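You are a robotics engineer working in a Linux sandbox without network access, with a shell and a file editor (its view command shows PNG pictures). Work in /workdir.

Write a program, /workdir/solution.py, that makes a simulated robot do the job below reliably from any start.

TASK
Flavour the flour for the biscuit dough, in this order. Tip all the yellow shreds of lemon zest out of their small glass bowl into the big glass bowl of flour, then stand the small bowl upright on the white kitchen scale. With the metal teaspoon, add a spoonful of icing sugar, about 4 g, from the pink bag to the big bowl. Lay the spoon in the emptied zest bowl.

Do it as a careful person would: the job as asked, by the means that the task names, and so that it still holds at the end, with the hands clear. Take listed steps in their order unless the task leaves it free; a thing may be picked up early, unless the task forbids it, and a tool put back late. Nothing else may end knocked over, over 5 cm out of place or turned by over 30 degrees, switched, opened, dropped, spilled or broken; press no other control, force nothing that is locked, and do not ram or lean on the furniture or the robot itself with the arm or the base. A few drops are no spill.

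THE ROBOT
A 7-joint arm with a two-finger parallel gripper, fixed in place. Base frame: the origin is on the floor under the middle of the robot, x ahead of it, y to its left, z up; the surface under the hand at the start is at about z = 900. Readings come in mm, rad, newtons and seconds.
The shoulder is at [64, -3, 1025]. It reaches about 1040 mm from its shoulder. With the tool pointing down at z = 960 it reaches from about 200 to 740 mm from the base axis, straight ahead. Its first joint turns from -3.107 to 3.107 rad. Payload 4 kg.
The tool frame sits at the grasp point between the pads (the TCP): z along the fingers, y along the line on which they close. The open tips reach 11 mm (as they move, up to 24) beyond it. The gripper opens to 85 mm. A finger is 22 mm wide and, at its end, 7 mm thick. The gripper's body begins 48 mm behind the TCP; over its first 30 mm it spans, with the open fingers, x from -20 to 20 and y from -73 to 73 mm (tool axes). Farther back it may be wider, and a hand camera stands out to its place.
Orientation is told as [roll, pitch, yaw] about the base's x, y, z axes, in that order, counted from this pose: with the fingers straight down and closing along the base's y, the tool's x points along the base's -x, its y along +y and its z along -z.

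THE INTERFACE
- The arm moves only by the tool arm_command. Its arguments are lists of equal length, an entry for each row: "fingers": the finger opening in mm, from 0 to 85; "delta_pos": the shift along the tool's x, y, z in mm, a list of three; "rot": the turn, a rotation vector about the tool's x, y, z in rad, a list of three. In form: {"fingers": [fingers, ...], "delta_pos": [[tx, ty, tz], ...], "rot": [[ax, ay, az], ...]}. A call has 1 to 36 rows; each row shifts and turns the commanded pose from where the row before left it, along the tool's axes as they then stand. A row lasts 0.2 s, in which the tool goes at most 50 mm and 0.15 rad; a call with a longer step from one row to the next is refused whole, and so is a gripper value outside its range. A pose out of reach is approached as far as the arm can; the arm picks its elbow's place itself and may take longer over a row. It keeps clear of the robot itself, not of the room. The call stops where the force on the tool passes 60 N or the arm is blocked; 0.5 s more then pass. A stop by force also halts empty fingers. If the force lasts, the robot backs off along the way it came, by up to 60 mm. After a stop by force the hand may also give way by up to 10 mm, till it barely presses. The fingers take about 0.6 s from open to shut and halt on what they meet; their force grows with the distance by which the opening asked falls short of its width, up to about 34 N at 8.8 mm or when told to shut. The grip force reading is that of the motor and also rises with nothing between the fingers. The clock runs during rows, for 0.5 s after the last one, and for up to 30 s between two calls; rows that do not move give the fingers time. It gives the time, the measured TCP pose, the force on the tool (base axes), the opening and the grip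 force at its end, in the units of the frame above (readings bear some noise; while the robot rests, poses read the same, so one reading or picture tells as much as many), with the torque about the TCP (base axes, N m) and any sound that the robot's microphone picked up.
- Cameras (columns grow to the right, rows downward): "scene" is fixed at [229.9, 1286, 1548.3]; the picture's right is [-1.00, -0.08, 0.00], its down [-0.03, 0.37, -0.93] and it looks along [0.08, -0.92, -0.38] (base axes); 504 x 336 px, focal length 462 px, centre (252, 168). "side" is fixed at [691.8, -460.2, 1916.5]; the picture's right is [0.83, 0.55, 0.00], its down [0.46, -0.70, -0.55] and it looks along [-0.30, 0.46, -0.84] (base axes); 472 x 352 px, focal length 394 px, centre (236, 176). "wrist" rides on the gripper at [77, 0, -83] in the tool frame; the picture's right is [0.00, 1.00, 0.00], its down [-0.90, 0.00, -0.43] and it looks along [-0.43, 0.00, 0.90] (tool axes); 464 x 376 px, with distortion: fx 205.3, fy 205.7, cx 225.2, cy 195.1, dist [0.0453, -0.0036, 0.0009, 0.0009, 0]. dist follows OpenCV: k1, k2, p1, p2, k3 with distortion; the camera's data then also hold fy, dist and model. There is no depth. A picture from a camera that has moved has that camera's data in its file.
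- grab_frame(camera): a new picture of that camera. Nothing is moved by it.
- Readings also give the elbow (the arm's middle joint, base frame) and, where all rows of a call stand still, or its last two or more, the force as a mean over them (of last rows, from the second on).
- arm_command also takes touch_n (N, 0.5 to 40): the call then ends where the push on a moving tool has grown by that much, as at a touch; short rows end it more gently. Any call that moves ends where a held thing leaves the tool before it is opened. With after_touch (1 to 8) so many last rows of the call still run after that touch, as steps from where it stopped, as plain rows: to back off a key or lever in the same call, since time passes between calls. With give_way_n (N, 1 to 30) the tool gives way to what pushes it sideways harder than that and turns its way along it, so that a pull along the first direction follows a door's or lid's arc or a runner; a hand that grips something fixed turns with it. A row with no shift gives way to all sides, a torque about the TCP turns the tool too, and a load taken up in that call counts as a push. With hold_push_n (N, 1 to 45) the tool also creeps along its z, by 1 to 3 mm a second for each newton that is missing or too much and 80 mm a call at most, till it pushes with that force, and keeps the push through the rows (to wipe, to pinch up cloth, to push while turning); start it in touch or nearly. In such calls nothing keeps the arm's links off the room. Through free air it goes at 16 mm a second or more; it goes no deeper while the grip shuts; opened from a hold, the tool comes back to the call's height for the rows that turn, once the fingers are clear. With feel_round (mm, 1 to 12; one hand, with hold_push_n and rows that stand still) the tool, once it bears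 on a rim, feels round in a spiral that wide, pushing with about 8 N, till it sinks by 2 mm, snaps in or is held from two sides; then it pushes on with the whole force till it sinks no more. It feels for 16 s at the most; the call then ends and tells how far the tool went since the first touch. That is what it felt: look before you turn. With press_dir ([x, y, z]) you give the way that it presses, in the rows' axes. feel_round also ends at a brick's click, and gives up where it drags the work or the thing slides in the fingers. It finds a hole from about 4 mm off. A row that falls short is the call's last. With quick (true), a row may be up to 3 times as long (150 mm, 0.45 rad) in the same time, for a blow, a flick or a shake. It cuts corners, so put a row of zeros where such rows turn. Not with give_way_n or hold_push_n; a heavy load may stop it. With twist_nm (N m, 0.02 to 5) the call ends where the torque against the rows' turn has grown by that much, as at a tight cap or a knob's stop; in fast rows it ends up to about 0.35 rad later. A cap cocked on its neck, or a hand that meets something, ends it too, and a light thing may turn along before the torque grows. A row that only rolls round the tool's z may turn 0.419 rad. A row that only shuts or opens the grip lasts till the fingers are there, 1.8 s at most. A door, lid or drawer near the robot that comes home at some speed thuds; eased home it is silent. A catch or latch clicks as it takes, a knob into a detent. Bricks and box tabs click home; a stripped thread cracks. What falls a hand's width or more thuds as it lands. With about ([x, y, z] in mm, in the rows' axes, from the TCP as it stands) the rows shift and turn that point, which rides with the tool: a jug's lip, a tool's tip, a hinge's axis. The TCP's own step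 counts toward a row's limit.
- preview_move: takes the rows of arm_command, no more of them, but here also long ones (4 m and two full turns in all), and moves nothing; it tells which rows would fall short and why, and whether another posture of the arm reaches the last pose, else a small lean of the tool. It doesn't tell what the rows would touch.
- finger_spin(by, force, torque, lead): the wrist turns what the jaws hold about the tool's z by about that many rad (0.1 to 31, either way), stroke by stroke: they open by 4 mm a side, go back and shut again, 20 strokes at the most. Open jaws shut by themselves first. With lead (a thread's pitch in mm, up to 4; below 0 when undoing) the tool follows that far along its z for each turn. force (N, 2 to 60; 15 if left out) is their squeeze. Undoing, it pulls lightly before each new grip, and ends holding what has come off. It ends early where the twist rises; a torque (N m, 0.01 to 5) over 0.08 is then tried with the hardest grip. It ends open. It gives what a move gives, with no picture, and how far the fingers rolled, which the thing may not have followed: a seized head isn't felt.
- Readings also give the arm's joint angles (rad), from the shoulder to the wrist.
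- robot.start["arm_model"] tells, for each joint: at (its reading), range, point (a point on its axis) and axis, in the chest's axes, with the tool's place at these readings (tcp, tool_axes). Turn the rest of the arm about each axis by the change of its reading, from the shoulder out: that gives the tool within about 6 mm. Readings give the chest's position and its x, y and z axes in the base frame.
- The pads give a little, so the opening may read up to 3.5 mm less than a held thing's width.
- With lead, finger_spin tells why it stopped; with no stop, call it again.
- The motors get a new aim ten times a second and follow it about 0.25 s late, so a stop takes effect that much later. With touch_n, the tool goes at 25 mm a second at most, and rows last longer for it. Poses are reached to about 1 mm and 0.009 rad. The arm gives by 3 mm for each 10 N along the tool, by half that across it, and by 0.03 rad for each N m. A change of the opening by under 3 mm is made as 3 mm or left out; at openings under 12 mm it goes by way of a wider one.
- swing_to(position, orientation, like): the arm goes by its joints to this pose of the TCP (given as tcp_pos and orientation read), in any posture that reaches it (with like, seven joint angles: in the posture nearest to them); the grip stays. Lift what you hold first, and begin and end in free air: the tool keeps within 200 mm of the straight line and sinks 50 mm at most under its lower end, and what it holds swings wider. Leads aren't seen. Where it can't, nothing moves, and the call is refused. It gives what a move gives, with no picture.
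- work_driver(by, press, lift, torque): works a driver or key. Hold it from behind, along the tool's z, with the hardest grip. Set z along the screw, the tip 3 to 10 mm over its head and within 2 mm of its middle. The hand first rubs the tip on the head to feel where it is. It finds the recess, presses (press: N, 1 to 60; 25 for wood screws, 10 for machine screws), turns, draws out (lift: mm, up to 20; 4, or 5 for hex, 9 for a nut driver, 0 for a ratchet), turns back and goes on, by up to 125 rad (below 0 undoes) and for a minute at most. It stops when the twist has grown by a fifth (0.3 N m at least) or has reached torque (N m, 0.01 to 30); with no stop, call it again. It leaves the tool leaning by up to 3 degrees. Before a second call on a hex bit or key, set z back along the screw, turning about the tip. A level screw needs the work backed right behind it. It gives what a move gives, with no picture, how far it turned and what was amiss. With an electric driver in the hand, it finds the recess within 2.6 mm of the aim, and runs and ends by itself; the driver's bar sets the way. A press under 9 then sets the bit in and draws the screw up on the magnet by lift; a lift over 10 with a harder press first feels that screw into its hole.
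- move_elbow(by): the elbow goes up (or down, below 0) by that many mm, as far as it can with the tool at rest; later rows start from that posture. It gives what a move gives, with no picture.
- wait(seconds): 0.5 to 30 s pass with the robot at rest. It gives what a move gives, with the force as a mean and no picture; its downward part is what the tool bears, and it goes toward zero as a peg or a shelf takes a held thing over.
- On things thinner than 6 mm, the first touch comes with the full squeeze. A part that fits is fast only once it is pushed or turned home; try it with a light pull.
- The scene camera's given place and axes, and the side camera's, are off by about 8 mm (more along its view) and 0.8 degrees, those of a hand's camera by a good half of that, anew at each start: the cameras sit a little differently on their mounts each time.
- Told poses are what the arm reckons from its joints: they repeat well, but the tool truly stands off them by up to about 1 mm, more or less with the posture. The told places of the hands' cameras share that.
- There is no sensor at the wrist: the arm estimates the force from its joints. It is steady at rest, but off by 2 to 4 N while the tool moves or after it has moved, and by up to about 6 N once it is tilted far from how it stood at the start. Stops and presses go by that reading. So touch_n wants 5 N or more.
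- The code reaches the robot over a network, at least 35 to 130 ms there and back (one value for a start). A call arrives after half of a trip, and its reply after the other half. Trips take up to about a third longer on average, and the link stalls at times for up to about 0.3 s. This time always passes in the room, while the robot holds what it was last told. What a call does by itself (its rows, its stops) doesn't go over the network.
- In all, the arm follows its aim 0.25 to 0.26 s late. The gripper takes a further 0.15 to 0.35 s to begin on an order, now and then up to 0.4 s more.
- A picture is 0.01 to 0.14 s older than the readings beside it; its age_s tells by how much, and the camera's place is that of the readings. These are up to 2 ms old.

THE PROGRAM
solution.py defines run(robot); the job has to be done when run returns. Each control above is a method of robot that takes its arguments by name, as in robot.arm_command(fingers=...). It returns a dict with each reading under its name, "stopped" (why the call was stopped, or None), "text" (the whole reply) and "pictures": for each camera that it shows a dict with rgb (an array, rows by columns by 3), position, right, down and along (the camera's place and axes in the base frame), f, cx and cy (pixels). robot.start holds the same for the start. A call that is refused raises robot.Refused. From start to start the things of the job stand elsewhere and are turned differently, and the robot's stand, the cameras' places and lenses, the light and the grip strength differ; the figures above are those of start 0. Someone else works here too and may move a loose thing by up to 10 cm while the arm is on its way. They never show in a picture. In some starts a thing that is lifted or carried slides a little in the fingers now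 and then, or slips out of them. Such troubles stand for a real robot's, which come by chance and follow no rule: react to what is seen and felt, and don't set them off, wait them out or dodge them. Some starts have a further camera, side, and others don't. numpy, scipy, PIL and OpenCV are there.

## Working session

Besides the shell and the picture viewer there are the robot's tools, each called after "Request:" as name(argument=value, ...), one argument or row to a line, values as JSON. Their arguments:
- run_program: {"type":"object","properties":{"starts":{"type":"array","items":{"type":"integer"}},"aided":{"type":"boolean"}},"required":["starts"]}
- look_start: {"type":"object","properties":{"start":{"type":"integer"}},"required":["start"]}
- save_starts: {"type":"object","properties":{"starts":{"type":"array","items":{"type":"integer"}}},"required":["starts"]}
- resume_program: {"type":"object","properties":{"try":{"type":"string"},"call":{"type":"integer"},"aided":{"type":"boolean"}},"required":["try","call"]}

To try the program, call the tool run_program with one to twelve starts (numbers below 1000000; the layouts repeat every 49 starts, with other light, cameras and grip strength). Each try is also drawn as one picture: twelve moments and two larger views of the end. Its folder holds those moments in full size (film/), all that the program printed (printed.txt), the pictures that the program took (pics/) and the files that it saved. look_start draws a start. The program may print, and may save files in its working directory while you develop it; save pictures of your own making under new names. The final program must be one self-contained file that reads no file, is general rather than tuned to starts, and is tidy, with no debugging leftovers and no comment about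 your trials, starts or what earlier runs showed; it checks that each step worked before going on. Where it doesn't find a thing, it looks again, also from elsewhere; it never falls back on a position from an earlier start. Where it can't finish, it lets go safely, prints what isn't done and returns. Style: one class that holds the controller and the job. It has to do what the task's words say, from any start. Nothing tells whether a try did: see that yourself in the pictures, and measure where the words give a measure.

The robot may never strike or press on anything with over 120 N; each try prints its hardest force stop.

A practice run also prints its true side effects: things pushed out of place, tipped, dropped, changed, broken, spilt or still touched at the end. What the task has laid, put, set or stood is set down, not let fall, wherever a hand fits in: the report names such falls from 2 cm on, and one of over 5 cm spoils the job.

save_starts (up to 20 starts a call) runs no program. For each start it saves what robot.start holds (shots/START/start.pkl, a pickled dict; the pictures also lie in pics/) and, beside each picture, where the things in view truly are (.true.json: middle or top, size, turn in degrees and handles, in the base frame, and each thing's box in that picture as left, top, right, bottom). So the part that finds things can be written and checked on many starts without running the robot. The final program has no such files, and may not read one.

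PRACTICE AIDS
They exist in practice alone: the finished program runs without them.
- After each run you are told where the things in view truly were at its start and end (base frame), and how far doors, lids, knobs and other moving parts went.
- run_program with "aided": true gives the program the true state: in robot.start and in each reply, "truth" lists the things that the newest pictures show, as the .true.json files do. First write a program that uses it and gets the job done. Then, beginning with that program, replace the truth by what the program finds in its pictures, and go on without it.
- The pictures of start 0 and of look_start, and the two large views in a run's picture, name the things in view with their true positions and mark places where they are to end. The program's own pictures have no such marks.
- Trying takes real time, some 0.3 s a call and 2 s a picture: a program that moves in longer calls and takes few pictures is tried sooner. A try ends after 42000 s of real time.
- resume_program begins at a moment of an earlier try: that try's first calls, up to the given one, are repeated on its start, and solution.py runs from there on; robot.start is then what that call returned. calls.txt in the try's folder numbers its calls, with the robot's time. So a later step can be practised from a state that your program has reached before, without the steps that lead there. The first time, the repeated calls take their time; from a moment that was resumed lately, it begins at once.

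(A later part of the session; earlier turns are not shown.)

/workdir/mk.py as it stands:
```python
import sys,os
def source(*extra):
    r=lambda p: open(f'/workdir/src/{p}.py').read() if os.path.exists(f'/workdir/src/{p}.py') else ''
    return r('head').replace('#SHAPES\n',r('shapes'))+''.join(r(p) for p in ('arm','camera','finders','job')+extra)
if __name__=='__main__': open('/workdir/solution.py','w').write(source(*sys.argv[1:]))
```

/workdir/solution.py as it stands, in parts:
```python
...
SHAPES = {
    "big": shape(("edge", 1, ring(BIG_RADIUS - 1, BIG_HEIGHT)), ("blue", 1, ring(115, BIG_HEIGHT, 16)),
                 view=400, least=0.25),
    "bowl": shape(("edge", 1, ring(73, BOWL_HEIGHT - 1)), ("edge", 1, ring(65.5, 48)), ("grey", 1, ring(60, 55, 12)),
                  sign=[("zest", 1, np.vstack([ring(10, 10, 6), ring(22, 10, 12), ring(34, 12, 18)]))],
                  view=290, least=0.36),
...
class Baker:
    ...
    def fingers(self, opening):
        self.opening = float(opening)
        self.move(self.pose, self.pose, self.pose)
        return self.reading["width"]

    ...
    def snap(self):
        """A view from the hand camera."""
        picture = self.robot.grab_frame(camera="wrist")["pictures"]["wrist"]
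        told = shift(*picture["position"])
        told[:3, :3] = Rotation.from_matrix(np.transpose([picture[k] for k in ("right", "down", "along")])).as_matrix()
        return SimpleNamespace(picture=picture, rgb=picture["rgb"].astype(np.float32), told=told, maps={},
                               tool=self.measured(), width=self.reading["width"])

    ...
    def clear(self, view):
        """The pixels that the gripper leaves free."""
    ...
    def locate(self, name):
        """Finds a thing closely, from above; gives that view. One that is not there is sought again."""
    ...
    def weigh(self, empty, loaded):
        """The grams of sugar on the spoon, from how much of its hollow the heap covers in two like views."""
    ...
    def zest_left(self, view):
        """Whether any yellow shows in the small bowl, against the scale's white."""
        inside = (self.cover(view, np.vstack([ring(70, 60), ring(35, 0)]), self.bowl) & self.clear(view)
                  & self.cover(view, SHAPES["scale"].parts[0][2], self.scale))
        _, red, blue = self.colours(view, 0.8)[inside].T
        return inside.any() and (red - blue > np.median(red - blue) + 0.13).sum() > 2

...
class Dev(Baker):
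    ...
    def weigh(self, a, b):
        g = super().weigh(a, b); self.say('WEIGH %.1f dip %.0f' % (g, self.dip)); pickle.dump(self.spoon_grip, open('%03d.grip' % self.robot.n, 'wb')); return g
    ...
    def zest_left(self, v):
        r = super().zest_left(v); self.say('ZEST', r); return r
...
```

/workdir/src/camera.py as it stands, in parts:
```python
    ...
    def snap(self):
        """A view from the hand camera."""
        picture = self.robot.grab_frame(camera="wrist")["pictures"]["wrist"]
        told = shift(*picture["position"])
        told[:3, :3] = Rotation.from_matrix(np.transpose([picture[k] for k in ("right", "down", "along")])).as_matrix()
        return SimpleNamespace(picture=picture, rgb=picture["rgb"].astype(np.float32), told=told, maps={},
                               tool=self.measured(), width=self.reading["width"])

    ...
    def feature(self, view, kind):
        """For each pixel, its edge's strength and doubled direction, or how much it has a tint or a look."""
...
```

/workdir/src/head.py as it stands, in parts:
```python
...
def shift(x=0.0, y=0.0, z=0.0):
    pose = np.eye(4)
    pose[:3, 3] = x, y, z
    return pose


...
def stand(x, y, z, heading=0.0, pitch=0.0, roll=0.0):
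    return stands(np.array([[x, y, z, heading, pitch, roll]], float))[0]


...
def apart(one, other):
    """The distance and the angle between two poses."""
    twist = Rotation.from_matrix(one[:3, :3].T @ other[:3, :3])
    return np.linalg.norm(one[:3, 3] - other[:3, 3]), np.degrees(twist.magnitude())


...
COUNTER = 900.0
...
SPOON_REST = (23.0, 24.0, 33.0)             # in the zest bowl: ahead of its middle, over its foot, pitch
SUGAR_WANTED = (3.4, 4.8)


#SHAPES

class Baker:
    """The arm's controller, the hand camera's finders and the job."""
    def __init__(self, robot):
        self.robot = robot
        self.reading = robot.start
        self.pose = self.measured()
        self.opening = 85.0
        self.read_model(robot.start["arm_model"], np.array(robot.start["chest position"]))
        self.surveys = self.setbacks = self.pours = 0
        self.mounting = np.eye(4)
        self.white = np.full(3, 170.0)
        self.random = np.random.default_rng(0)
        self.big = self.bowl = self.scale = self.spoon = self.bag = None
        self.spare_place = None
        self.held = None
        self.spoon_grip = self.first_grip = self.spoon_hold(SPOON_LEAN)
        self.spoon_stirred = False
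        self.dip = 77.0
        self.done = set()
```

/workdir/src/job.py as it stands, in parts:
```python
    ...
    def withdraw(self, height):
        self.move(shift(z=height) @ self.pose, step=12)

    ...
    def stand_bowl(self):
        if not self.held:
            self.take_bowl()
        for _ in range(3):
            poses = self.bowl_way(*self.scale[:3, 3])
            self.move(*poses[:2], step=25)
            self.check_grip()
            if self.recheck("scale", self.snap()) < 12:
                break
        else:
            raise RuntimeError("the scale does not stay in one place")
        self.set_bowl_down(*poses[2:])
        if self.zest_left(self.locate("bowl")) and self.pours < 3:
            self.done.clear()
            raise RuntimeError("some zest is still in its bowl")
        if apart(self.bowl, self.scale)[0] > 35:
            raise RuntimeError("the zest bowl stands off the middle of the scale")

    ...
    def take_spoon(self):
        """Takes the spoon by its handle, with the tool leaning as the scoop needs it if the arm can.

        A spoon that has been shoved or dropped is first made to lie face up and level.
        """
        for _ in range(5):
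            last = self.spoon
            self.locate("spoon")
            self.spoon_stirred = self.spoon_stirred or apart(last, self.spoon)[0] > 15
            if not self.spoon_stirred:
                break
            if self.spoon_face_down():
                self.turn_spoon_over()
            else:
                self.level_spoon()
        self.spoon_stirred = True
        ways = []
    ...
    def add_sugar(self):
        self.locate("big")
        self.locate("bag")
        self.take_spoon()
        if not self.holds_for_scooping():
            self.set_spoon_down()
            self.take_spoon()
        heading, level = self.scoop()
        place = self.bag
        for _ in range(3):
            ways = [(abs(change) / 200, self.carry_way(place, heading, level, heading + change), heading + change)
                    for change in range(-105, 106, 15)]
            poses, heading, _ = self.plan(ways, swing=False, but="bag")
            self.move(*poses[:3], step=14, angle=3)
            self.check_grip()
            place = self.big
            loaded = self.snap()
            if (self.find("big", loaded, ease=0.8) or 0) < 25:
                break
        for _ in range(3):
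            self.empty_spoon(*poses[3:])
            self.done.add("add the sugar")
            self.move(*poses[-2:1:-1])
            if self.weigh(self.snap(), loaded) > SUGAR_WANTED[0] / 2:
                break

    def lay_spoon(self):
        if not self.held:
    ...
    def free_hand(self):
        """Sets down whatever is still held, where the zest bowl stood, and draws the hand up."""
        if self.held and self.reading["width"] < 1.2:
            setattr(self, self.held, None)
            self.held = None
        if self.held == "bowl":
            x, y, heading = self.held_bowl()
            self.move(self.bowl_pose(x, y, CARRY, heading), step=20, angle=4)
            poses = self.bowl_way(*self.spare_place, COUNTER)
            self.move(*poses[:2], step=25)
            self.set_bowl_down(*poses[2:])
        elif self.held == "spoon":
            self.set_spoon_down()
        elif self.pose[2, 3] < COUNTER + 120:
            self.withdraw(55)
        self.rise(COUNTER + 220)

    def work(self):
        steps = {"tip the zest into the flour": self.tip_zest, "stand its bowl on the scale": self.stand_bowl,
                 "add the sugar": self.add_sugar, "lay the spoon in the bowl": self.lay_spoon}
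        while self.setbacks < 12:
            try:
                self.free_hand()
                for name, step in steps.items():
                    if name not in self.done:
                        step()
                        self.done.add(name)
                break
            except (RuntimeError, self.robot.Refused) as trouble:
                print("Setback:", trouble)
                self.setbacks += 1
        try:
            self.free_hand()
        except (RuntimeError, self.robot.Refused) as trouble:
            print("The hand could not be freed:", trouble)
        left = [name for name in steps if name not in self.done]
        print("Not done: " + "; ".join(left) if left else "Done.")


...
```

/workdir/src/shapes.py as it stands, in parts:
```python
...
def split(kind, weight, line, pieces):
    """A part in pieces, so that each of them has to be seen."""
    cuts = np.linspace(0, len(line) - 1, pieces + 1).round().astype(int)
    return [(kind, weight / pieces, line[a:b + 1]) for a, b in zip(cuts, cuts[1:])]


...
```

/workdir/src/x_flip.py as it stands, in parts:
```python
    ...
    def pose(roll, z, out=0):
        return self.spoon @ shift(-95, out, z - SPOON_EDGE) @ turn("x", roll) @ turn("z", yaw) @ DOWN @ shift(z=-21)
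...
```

```bash
cd /workdir && python - <<'E'
p='src/job.py'; s=open(p).read()
def rep(a,b):
    global s
    assert s.count(a)==1,(s.count(a),a); s=s.replace(a,b)
rep('''self.spoon_stirred = self.spoon_stirred or apart(last, self.spoon)[0] > 15''','''self.spoon_stirred = self.spoon_stirred or last is None or apart(last, self.spoon)[0] > 15''')
rep('''        if self.zest_left(self.locate("bowl")) and self.pours < 3:
            self.done.clear()
            raise RuntimeError("some zest is still in its bowl")
''','''        if self.zest_left(self.locate("bowl")):
            if self.pours < 4:
                self.done.clear()
                raise RuntimeError("some zest is still in its bowl")
            self.shortfalls.add("tip out the last of the zest")
''')
rep('''            if self.weigh(self.snap(), loaded) > SUGAR_WANTED[0] / 2:
                break
''','''            if self.weigh(self.snap(), loaded) > SUGAR_WANTED[0] / 2:
                return
        self.shortfalls.add("get all the sugar off the spoon")
''')
rep('''        elif self.pose[2, 3] < COUNTER + 120:
            self.withdraw(55)
''','''        elif self.pose[2, 3] < COUNTER + 120:
            self.fingers(max(self.opening, 24))
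            self.withdraw(55)
''')
rep('''        left = [name for name in steps if name not in self.done]
''','''        left = [name for name in steps if name not in self.done] + sorted(self.shortfalls)
''')
open(p,'w').write(s)
p='src/head.py'; s=open(p).read()
rep('''        self.done = set()
''','''        self.done, self.shortfalls = set(), set()
''')
open(p,'w').write(s)
E
python mk.py; python -c "import ast;ast.parse(open('solution.py').read())"; wc -l solution.py; awk 'length>120' solution.py | wc -l; grep -n "^$" solution.py | awk -F: 'NR>1 && $1==p+1{print $1} {p=$1}' | tr '\n' ' '; sed -n '92,100p;168,200p' solution.py; cp -r src src_v3
```

```text
978 solution.py
2
13 19 25 33 37 41 47 60 91 96 103 109 114 120 130 491 976 def ring(radius, height, count=36):
    angles = np.linspace(0, 2 * np.pi, count + 1)
    return np.c_[radius * np.cos(angles), radius * np.sin(angles), np.full(count + 1, height)]


def trace(corners, step):
    """Points about step apart along the line through the corners."""
    pieces = [np.linspace(a, b, max(1, round(np.linalg.norm(np.subtract(b, a)) / step)), endpoint=False)
              for a, b in zip(corners, corners[1:])]

    def __init__(self, robot):
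        self.robot = robot
        self.reading = robot.start
        self.pose = self.measured()
        self.opening = 85.0
        self.read_model(robot.start["arm_model"], np.array(robot.start["chest position"]))
        self.surveys = self.setbacks = self.pours = 0
        self.mounting = np.eye(4)
        self.white = np.full(3, 170.0)
        self.random = np.random.default_rng(0)
        self.big = self.bowl = self.scale = self.spoon = self.bag = None
        self.spare_place = None
        self.held = None
        self.spoon_grip = self.first_grip = self.spoon_hold(SPOON_LEAN)
        self.spoon_stirred = False
        self.dip = 77.0
        self.done, self.shortfalls = set(), set()

    # ---- Kinematics and planning ----

    def read_model(self, model, chest):
        self.rest = np.array(model["at"])
        self.low, self.high = np.array(model["range"]).T
        self.points = np.array(model["point"]) + chest
        self.axes = np.array(model["axis"]) / np.linalg.norm(model["axis"], axis=1)[:, None]
        self.twists = np.zeros((7, 4, 4))
        for twist, point, axis in zip(self.twists, self.points, self.axes):
            twist[:3, :3] = np.cross(np.eye(3), axis)
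            twist[:3, 3] = np.cross(point, axis)
        self.tool = shift(*(np.array(model["tcp"]) + chest))
        self.tool[:3, :3] = Rotation.from_matrix(np.transpose(model["tool_axes"])).as_matrix()
```

```bash
cd /workdir && awk 'length>120{print FILENAME": "$0}' src/{head,shapes,arm,camera,finders,job}.py; python - <<'E'
import re
p='src/camera.py'; s=open(p).read().rstrip('\n')+'\n\n'
s=s.replace('''        told[:3, :3] = Rotation.from_matrix(np.transpose([picture[k] for k in ("right", "down", "along")])).as_matrix()''','''        told[:3, :3] = Rotation.from_matrix(np.transpose([picture[k] for k in ("right", "down", "along")])).as_matrix()''')
open(p,'w').write(s)
p='src/head.py'; s=open(p).read()
s=s.replace('SUGAR_WANTED = (3.4, 4.8)\n\n\n#SHAPES\n\nclass','SUGAR_WANTED = (3.4, 4.8)                   # grams\n\n\n#SHAPES\n\n\nclass')
open(p,'w').write(s)
E
python mk.py; sed -n '84,91p;158,168p' solution.py; grep -n -B3 -A1 "# ----" solution.py | cut -c1-60 | head -70
```

```text
src/shapes.py:     "scale": shape(("edge", 2, oblong((0, -18, 0), 85, 110, 9, 20)), ("edge", 0.5, oblong((0, -102, 0), 29.5, 12, 1, 15)),
src/camera.py:             return self.feature(view, "counter") * (1 - np.linalg.norm(self.feature(view, "edge"), axis=-1, keepdims=True))
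# The spoon's frame sits in the middle of its hollow, level with its edge, with the tip towards +x.
SPOON_EDGE = 10.5
FACE_DOWN = stand(-47, 0, -2.5, 0, 4, 180) @ shift(47, 0, 3.5)
SPOON_LEAN = 15.0
SPOON_REST = (23.0, 24.0, 33.0)             # in the zest bowl: ahead of its middle, over its foot, pitch
SUGAR_WANTED = (3.4, 4.8)                   # grams


    "spoon": shape(*split("edge", 1, HOLLOW, 2), ("edge", 0.7, both_sides(HANDLE)),
                   ("metal", 0.7, HOLLOW[1:7] * 0.7), ("metal", 0.7, HOLLOW[11:17] * 0.7),
                   ("metal", 0.7, HANDLE[::2] * (1, 0, 1)), ("bare", 1, HOLLOW[1:-1] * 1.4),
                   ("bare", 0.3, np.array([(-124, 0, -8.5), (-130, 0, -8.5)])),
                   *(("bare", 0.7, (HANDLE[1::2] + (0, 8, 0)) * (1, side, 1)) for side in (-1, 1)),
                   turns=180, level=SPOON_EDGE, view=270, least=0.42),
}


class Baker:
    """The arm's controller, the hand camera's finders and the job."""
185-        self.dip = 77.0
186-        self.done, self.shortfalls = set(), set()
187-
188:    # ---- Kinematics and planning ----
189-
--
288-        best = np.argmin(cost + strain)
289-        return ways[way[best]][1], ways[way[best]][2], f
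290-
291:    # ---- Motion ----
292-
--
379-                    for yaw, lean in product(yaws, leans
380-        return self.snap()
381-
382:    # ---- The hand camera ----
383-
--
490-        self.mounting = hand @ np.linalg.inv(seen)
491-
492-
493:    # ---- Finding things ----
494-
--
602-        _, mark = self.match([view], SPOON_OUTLINE, self
603-                             stand(ahead, 0, height, 0, 
604-        return mark >= SPOON_OUTLINE.least
605:    # ---- Holding ----
606-
--
615-        self.fingers(opening)
616-        self.held = None
617-
618:    # ---- The zest ----
619-
--
729-        if apart(self.bowl, self.scale)[0] > 35:
730-            raise RuntimeError("the zest bowl stands off
731-
732:    # ---- The spoon ----
733-
--
831-        """The tool's pose that puts the spoon's hollow 
832-        return stand(*place[:3, 3], heading) @ stand(ahe
833-
834:    # ---- The sugar ----
835-
--
933-        if not self.spoon_in_bowl(self.locate("bowl")):
934-            raise RuntimeError("the spoon is not to be s
935-
936:    # ---- The job ----
937-
```

```bash
cd /workdir && python - <<'E'
def edit(p,*pairs):
    s=open(p).read()
    for a,b in pairs:
        assert s.count(a)==1,(p,a); s=s.replace(a,b)
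    open(p,'w').write(s)
edit('src/shapes.py',('''(0, -18, 0), 85, 110, 9, 20)), ("edge", 0.5''','''(0, -18, 0), 85, 110, 9, 20)),
                   ("edge", 0.5'''))
edit('src/camera.py',('''            return self.feature(view, "counter") * (1 - np.linalg.norm(self.feature(view, "edge"), axis=-1, keepdims=True))
''','''            edges = np.linalg.norm(self.feature(view, "edge"), axis=-1, keepdims=True)
            return self.feature(view, "counter") * (1 - edges)
'''))
s=open('src/finders.py').read(); open('src/finders.py','w').write(s.strip('\n')+'\n\n')
edit('src/head.py',('''SPOON_EDGE = 10.5
FACE_DOWN = stand(-47, 0, -2.5, 0, 4, 180) @ shift(47, 0, 3.5)
SPOON_LEAN = 15.0
''','''SPOON_EDGE = 10.5                           # the height of that frame when the spoon lies face up
FACE_DOWN = stand(-47, 0, -2.5, 0, 4, 180) @ shift(47, 0, 3.5)
SPOON_LEAN = 15.0                           # how far the fingers lean towards the tip when they hold it
'''))
E
python mk.py; python -c "import ast;ast.parse(open('solution.py').read())"; head -c 4 src/finders.py | od -c | head -1; grep -n "open(\|pickle\|truth" solution.py
```

```text
0000000                
```

Request:
run_program(
  starts=[101,122,129,140,183,226],
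)

```text
start 101: the program ran to its end; ended at 263 s after 119 calls; force stops 0; side effects: none; picture: runs/033_start101/film.png
truly, at the start (base frame, mm): zest bowl middle [361.0, 156.0, 933.0], turned -58.0 degrees; glass mixing bowl middle [363.0, -105.0, 959.0], turned -177.0 degrees; kitchen scale pan top [653.0, 106.0, 918.0], turned -87.0 degrees; teaspoon middle [380.0, 417.0, 907.0], turned -110.0 degrees; bag of icing sugar middle [336.0, -311.0, 969.0], turned -80.0 degrees
truly, at the end (base frame, mm): zest bowl middle [653.0, 107.0, 951.0], turned -53.0 degrees; glass mixing bowl middle [363.0, -105.0, 959.0], turned -177.0 degrees; kitchen scale pan top [653.0, 106.0, 918.0], turned -87.0 degrees; teaspoon middle [669.0, 97.0, 960.0], turned 149.0 degrees; bag of icing sugar middle [336.0, -311.0, 969.0], turned -80.0 degrees; kitchen scale middle [635.0, 105.0, 909.0], turned -87.0 degrees; kitchen scale tare button middle [552.0, 46.0, 919.0], slid to -0.0 (shut 0.0, open 2.0); filling bowl middle [850.0, 50.0, 927.0], turned -90.0 degrees; icing bowl middle [855.0, 195.0, 927.0], turned -90.0 degrees; pastry brush middle [650.0, 310.0, 906.0], turned -2.0 degrees; lid middle [1030.0, 185.0, 1145.0], turned -80.0 degrees; open bag of flour middle [1025.0, 50.0, 994.0], turned -96.0 degrees; ring biscuit middle [798.0, 390.0, 909.0], turned -5.0 degrees; round biscuit middle [840.0, 366.0, 909.0], turned -90.0 degrees; egg yolk middle [834.0, -236.0, 912.0]; amaretto bottle middle [1030.0, 185.0, 1026.0], turned -80.0 degrees
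truly, parts that move: kitchen scale tare button slides from 0 (shut) to 2 (open) mm: -0 at the start, -0 to -0 on the way, -0 at the end; top baking unit drawer slides from 0 (shut) to 475 (open) mm: 0 at the start, 0 to 0 on the way, 0 at the end; cooker front left knob turns from 180 (shut) to 0 (open) degrees: 180 at the start, 180 to 180 on the way, 180 at the end
Done.

start 122: the program ran to its end; ended at 291 s after 139 calls; force stops 0; side effects: none; picture: runs/033_start122/film.png
truly, at the start (base frame, mm): zest bowl middle [449.0, 164.0, 933.0], turned -16.0 degrees; glass mixing bowl middle [530.0, -80.0, 959.0], turned -90.0 degrees; kitchen scale pan top [703.0, 156.0, 918.0], turned -87.0 degrees; teaspoon middle [316.0, 236.0, 907.0], turned 85.0 degrees; bag of icing sugar middle [483.0, -288.0, 969.0], turned -105.0 degrees
truly, at the end (base frame, mm): zest bowl middle [706.0, 158.0, 951.0], turned -58.0 degrees; glass mixing bowl middle [530.0, -80.0, 959.0], turned -90.0 degrees; kitchen scale pan top [703.0, 156.0, 918.0], turned -87.0 degrees; teaspoon middle [721.0, 149.0, 959.0], turned 150.0 degrees; bag of icing sugar middle [483.0, -288.0, 969.0], turned -105.0 degrees; kitchen scale tare button middle [602.0, 95.0, 919.0], slid to -0.0 (shut 0.0, open 2.0); kitchen scale middle [685.0, 155.0, 909.0], turned -87.0 degrees; filling bowl middle [900.0, 100.0, 927.0], turned -90.0 degrees; pastry brush middle [700.0, 360.0, 906.0], turned -2.0 degrees; icing bowl middle [905.0, 245.0, 927.0], turned -90.0 degrees; ring biscuit middle [848.0, 440.0, 909.0], turned -5.0 degrees; egg yolk middle [884.0, -186.0, 912.0]; biscuit dough middle [650.0, 500.0, 912.0]; round biscuit middle [890.0, 416.0, 909.0], turned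 -90.0 degrees; egg yolk middle [918.0, -171.0, 912.0]; open bag of flour middle [1075.0, 100.0, 994.0], turned -96.0 degrees
truly, parts that move: kitchen scale tare button slides from 0 (shut) to 2 (open) mm: -0 at the start, -0 to -0 on the way, -0 at the end; cooker front left knob turns from 180 (shut) to 0 (open) degrees: 180 at the start, 180 to 180 on the way, 180 at the end
Done.

start 129: the program ran to its end; ended at 265 s after 121 calls; force stops 0; side effects: none; picture: runs/033_start129/film.png
truly, at the start (base frame, mm): zest bowl middle [447.0, 216.0, 933.0], turned -84.0 degrees; glass mixing bowl middle [530.0, -130.0, 959.0], turned -90.0 degrees; kitchen scale pan top [703.0, 106.0, 918.0], turned -87.0 degrees; teaspoon middle [410.0, 410.0, 907.0], turned 74.0 degrees; bag of icing sugar middle [377.0, -355.0, 969.0], turned 159.0 degrees; kitchen scale tare button middle [602.0, 45.0, 919.0], slid to -0.0 (shut 0.0, open 2.0)
truly, at the end (base frame, mm): zest bowl middle [705.0, 109.0, 951.0], turned -172.0 degrees; glass mixing bowl middle [530.0, -130.0, 959.0], turned -90.0 degrees; kitchen scale pan top [703.0, 106.0, 918.0], turned -87.0 degrees; teaspoon middle [722.0, 119.0, 960.0], turned -150.0 degrees; bag of icing sugar middle [377.0, -355.0, 969.0], turned 159.0 degrees; kitchen scale middle [685.0, 105.0, 909.0], turned -87.0 degrees; kitchen scale tare button middle [602.0, 45.0, 919.0], slid to -0.0 (shut 0.0, open 2.0); pastry brush middle [700.0, 310.0, 906.0], turned -2.0 degrees; icing bowl middle [905.0, 195.0, 927.0], turned -90.0 degrees; filling bowl middle [900.0, 50.0, 927.0], turned -90.0 degrees; biscuit dough middle [650.0, 450.0, 912.0]; ring biscuit middle [848.0, 390.0, 909.0],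 turned -5.0 degrees; round biscuit middle [890.0, 366.0, 909.0], turned -90.0 degrees; ring biscuit middle [848.0, 439.0, 909.0], turned -22.0 degrees; biscuit plate middle [890.0, 415.0, 912.0], turned -90.0 degrees; lid middle [1080.0, 185.0, 1145.0], turned -80.0 degrees
truly, parts that move: kitchen scale tare button slides from 0 (shut) to 2 (open) mm: -0 at the start, -0 to -0 on the way, -0 at the end; top baking unit drawer slides from 0 (shut) to 475 (open) mm: 0 at the start, 0 to 0 on the way, 0 at the end; cooker front left knob turns from 180 (shut) to 0 (open) degrees: 180 at the start, 180 to 180 on the way, 180 at the end
Done.

start 140: the program ran to its end; ended at 216 s after 104 calls; force stops 0; side effects: none; picture: runs/033_start140/film.png
truly, at the start (base frame, mm): zest bowl middle [441.0, 219.0, 933.0], turned -72.0 degrees; glass mixing bowl middle [530.0, -130.0, 959.0], turned -90.0 degrees; kitchen scale pan top [703.0, 106.0, 918.0], turned -87.0 degrees; teaspoon middle [385.0, 409.0, 907.0], turned 19.0 degrees; bag of icing sugar middle [442.0, -345.0, 969.0], turned -101.0 degrees; kitchen scale tare button middle [602.0, 46.0, 919.0], slid to -0.0 (shut 0.0, open 2.0)
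truly, at the end (base frame, mm): zest bowl middle [707.0, 107.0, 951.0], turned -132.0 degrees; glass mixing bowl middle [530.0, -130.0, 959.0], turned -90.0 degrees; kitchen scale pan top [703.0, 106.0, 918.0], turned -87.0 degrees; teaspoon middle [722.0, 100.0, 959.0], turned 151.0 degrees; bag of icing sugar middle [442.0, -345.0, 969.0], turned -101.0 degrees; kitchen scale tare button middle [602.0, 46.0, 919.0], slid to -0.0 (shut 0.0, open 2.0); kitchen scale middle [685.0, 105.0, 909.0], turned -87.0 degrees; filling bowl middle [900.0, 50.0, 927.0], turned -90.0 degrees; pastry brush middle [700.0, 310.0, 906.0], turned -2.0 degrees; icing bowl middle [905.0, 195.0, 927.0], turned -90.0 degrees; ring biscuit middle [848.0, 390.0, 909.0], turned -5.0 degrees; round biscuit middle [890.0, 366.0, 909.0], turned -90.0 degrees; biscuit dough middle [650.0, 450.0, 912.0]; lid middle [1080.0, 185.0, 1145.0], turned -80.0 degrees; open bag of flour middle [1075.0, 50.0, 994.0], turned -96.0 degrees
truly, parts that move: kitchen scale tare button slides from 0 (shut) to 2 (open) mm: -0 at the start, -0 to -0 on the way, -0 at the end; top baking unit drawer slides from 0 (shut) to 475 (open) mm: 0 at the start, 0 to 0 on the way, 0 at the end; right baking cupboard door turns from 0 (shut) to 108 (open) degrees: 0 at the start, 0 to 0 on the way, 0 at the end; cooker front left knob turns from 180 (shut) to 0 (open) degrees: 180 at the start, 180 to 180 on the way, 180 at the end; cooker back left knob turns from 180 (shut) to 0 (open) degrees: 180 at the start, 180 to 180 on the way, 180 at the end
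Done.

start 183: the program ran to its end; ended at 302 s after 147 calls; force stops 0; side effects: none; picture: runs/033_start183/film.png
truly, at the start (base frame, mm): zest bowl middle [454.0, 63.0, 933.0], turned -167.0 degrees; glass mixing bowl middle [580.0, -180.0, 959.0], turned -90.0 degrees; kitchen scale pan top [753.0, 56.0, 918.0], turned -87.0 degrees; teaspoon middle [410.0, 327.0, 907.0], turned 104.0 degrees; bag of icing sugar middle [384.0, -393.0, 969.0], turned -113.0 degrees
truly, at the end (base frame, mm): zest bowl middle [761.0, 62.0, 951.0], turned 136.0 degrees; glass mixing bowl middle [580.0, -180.0, 959.0], turned -90.0 degrees; kitchen scale pan top [753.0, 56.0, 918.0], turned -87.0 degrees; teaspoon middle [773.0, 51.0, 959.0], turned 135.0 degrees; bag of icing sugar middle [384.0, -393.0, 969.0], turned -113.0 degrees; kitchen scale tare button middle [652.0, -5.0, 919.0], slid to -0.0 (shut 0.0, open 2.0); kitchen scale middle [735.0, 55.0, 909.0], turned -87.0 degrees; pastry brush middle [750.0, 260.0, 906.0], turned -2.0 degrees; filling bowl middle [950.0, 0.0, 927.0], turned -90.0 degrees; icing bowl middle [955.0, 145.0, 927.0], turned -90.0 degrees; biscuit dough middle [700.0, 400.0, 912.0]; ring biscuit middle [898.0, 340.0, 909.0], turned -5.0 degrees
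truly, parts that move: kitchen scale tare button slides from 0 (shut) to 2 (open) mm: -0 at the start, -0 to -0 on the way, -0 at the end; top baking unit drawer slides from 0 (shut) to 475 (open) mm: 0 at the start, 0 to 0 on the way, 0 at the end; right baking cupboard door turns from 0 (shut) to 108 (open) degrees: 0 at the start, 0 to 0 on the way, 0 at the end; cooker front left knob turns from 180 (shut) to 0 (open) degrees: 180 at the start, 180 to 180 on the way, 180 at the end
Setback: the spoon has moved
Done.

start 226: the program ran to its end; ended at 263 s after 121 calls; force stops 0; side effects: none; picture: runs/033_start226/film.png
truly, at the start (base frame, mm): zest bowl middle [382.0, 298.0, 933.0], turned -81.0 degrees; glass mixing bowl middle [530.0, -80.0, 959.0], turned -90.0 degrees; kitchen scale pan top [703.0, 156.0, 918.0], turned -87.0 degrees; teaspoon middle [383.0, 524.0, 907.0], turned 68.0 degrees; bag of icing sugar middle [406.0, -297.0, 969.0], turned 89.0 degrees; kitchen scale tare button middle [602.0, 96.0, 919.0], slid to -0.0 (shut 0.0, open 2.0)
truly, at the end (base frame, mm): zest bowl middle [718.0, 172.0, 951.0], turned 171.0 degrees; glass mixing bowl middle [530.0, -80.0, 959.0], turned -90.0 degrees; kitchen scale pan top [703.0, 156.0, 918.0], turned -87.0 degrees; teaspoon middle [737.0, 168.0, 960.0], turned 165.0 degrees; bag of icing sugar middle [406.0, -297.0, 969.0], turned 89.0 degrees; kitchen scale tare button middle [602.0, 96.0, 919.0], slid to -0.0 (shut 0.0, open 2.0); kitchen scale middle [685.0, 155.0, 909.0], turned -87.0 degrees; filling bowl middle [900.0, 100.0, 927.0], turned -90.0 degrees; pastry brush middle [700.0, 360.0, 906.0], turned -2.0 degrees; icing bowl middle [905.0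, 245.0, 927.0], turned -90.0 degrees; ring biscuit middle [848.0, 440.0, 909.0], turned -5.0 degrees; biscuit dough middle [650.0, 500.0, 912.0]; round biscuit middle [890.0, 416.0, 909.0], turned -90.0 degrees; lid middle [1080.0, 235.0, 1145.0], turned -80.0 degrees; open bag of flour middle [1075.0, 100.0, 994.0], turned -96.0 degrees
truly, parts that move: kitchen scale tare button slides from 0 (shut) to 2 (open) mm: -0 at the start, -0 to -0 on the way, -0 at the end; top baking unit drawer slides from 0 (shut) to 475 (open) mm: 0 at the start, 0 to 0 on the way, 0 at the end; cooker front left knob turns from 180 (shut) to 0 (open) degrees: 180 at the start, 180 to 180 on the way, 180 at the end
Done.
```

View /workdir/runs/033_start101/film.png

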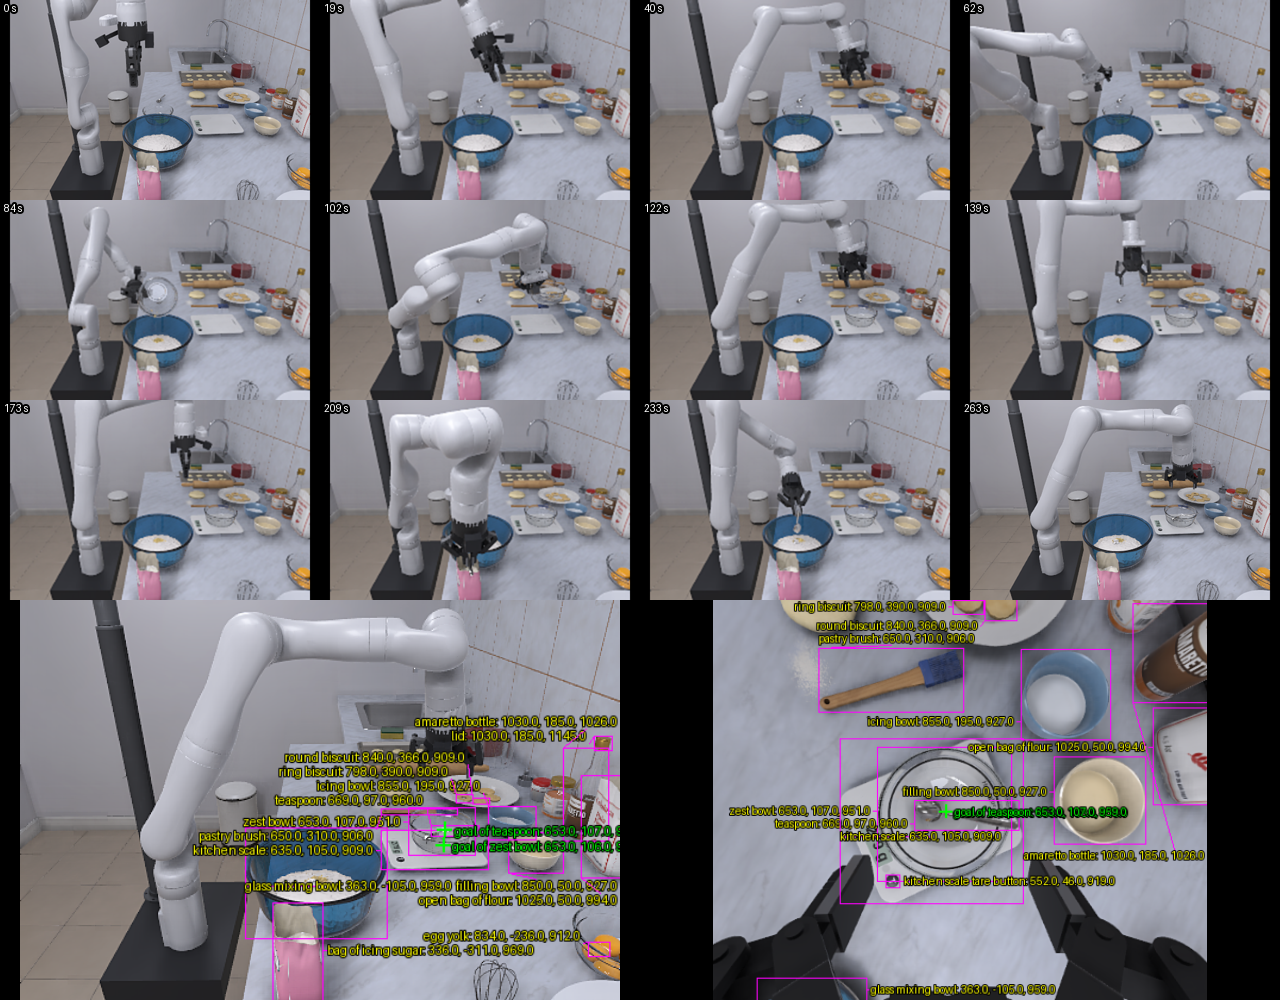

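```bash
cd /workdir && ls runs/033_start101 runs/033_start101/film | tr '\n' ' '; ls runs/033_start101/pics/*.png | xargs -n1 basename | tr '\n' ' '; tail -5 runs/033_start101/calls.txt | cut -c1-200; cat mont.py
```

```text
runs/033_start101: calls.txt film film.png pics printed.txt solution.py  runs/033_start101/film: 00_0s.png 01_19s.png 02_40s.png 03_62s.png 04_84s.png 05_102s.png 06_122s.png 07_139s.png 08_173s.png 09_209s.png 10_233s.png 11_263s.png 000_scene.png 000_side.png 000_wrist.png 006_wrist.png 008_wrist.png 011_wrist.png 013_wrist.png 017_wrist.png 022_wrist.png 028_wrist.png 038_wrist.png 047_wrist.png 056_wrist.png 071_wrist.png 076_wrist.png 079_wrist.png 085_wrist.png 091_wrist.png 096_wrist.png 099_wrist.png 106_wrist.png 112_wrist.png 117_wrist.png 123_wrist.png 125_wrist.png 130_wrist.png 134_wrist.png 146_wrist.png 115 257.8 s swing_to
116 259.9 s swing_to
117 261.0 s arm_command
118 261.2 s grab_frame
119 262.5 s arm_command
import pickle,sys,cv2,numpy as np
def mont(ims,cols,out,scale=1):
    h=max(i.shape[0] for i in ims); w=max(i.shape[1] for i in ims)
    rows=(len(ims)+cols-1)//cols
    M=np.zeros((rows*h,cols*w,3),np.uint8)
    for k,i in enumerate(ims):
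        M[k//cols*h:k//cols*h+i.shape[0],k%cols*w:k%cols*w+i.shape[1]]=i
    if scale!=1: M=cv2.resize(M,None,fx=scale,fy=scale,interpolation=cv2.INTER_CUBIC)
    cv2.imwrite(out,M[...,::-1])
if __name__=='__main__':
    cam=sys.argv[1]; ss=[int(x) for x in sys.argv[3:]]
    ims=[]
    for s in ss:
        d=pickle.load(open(f'shots/{s}/start.pkl','rb'))
        i=d['pictures'][cam]['rgb'].copy()
        cv2.putText(i,str(s),(5,20),0,0.7,(255,255,0),2)
        ims.append(i)
    mont(ims,int(sys.argv[2]),'v/m.png')
```

```bash
cd /workdir && cat > chk.py <<'E'
"""chk.py PREFIX: per try, loaded spoon over the big bowl, after tipping, and the zest bowl at the end"""
import sys,glob,cv2,numpy as np
rows=[]
for d in sorted(sum((glob.glob(f'runs/{p}*') for p in sys.argv[1:]),[])):
    f=sorted(glob.glob(d+'/pics/*_wrist.png'))
    a,b,c=(cv2.imread(f[k]) for k in (-4,-3,-1))
    r=np.hstack([a[60:260,135:315],b[60:260,135:315],c[95:295,125:325]])
    cv2.putText(r,d.split('start')[1],(3,16),0,0.55,(0,255,255),2); rows.append(r)
if len(rows)%2: rows.append(rows[0]*0)
cv2.imwrite('v/chk.png',np.vstack([np.hstack(rows[k:k+2]) for k in range(0,len(rows),2)]))
E
python chk.py 033
```

```text
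(no output)
```

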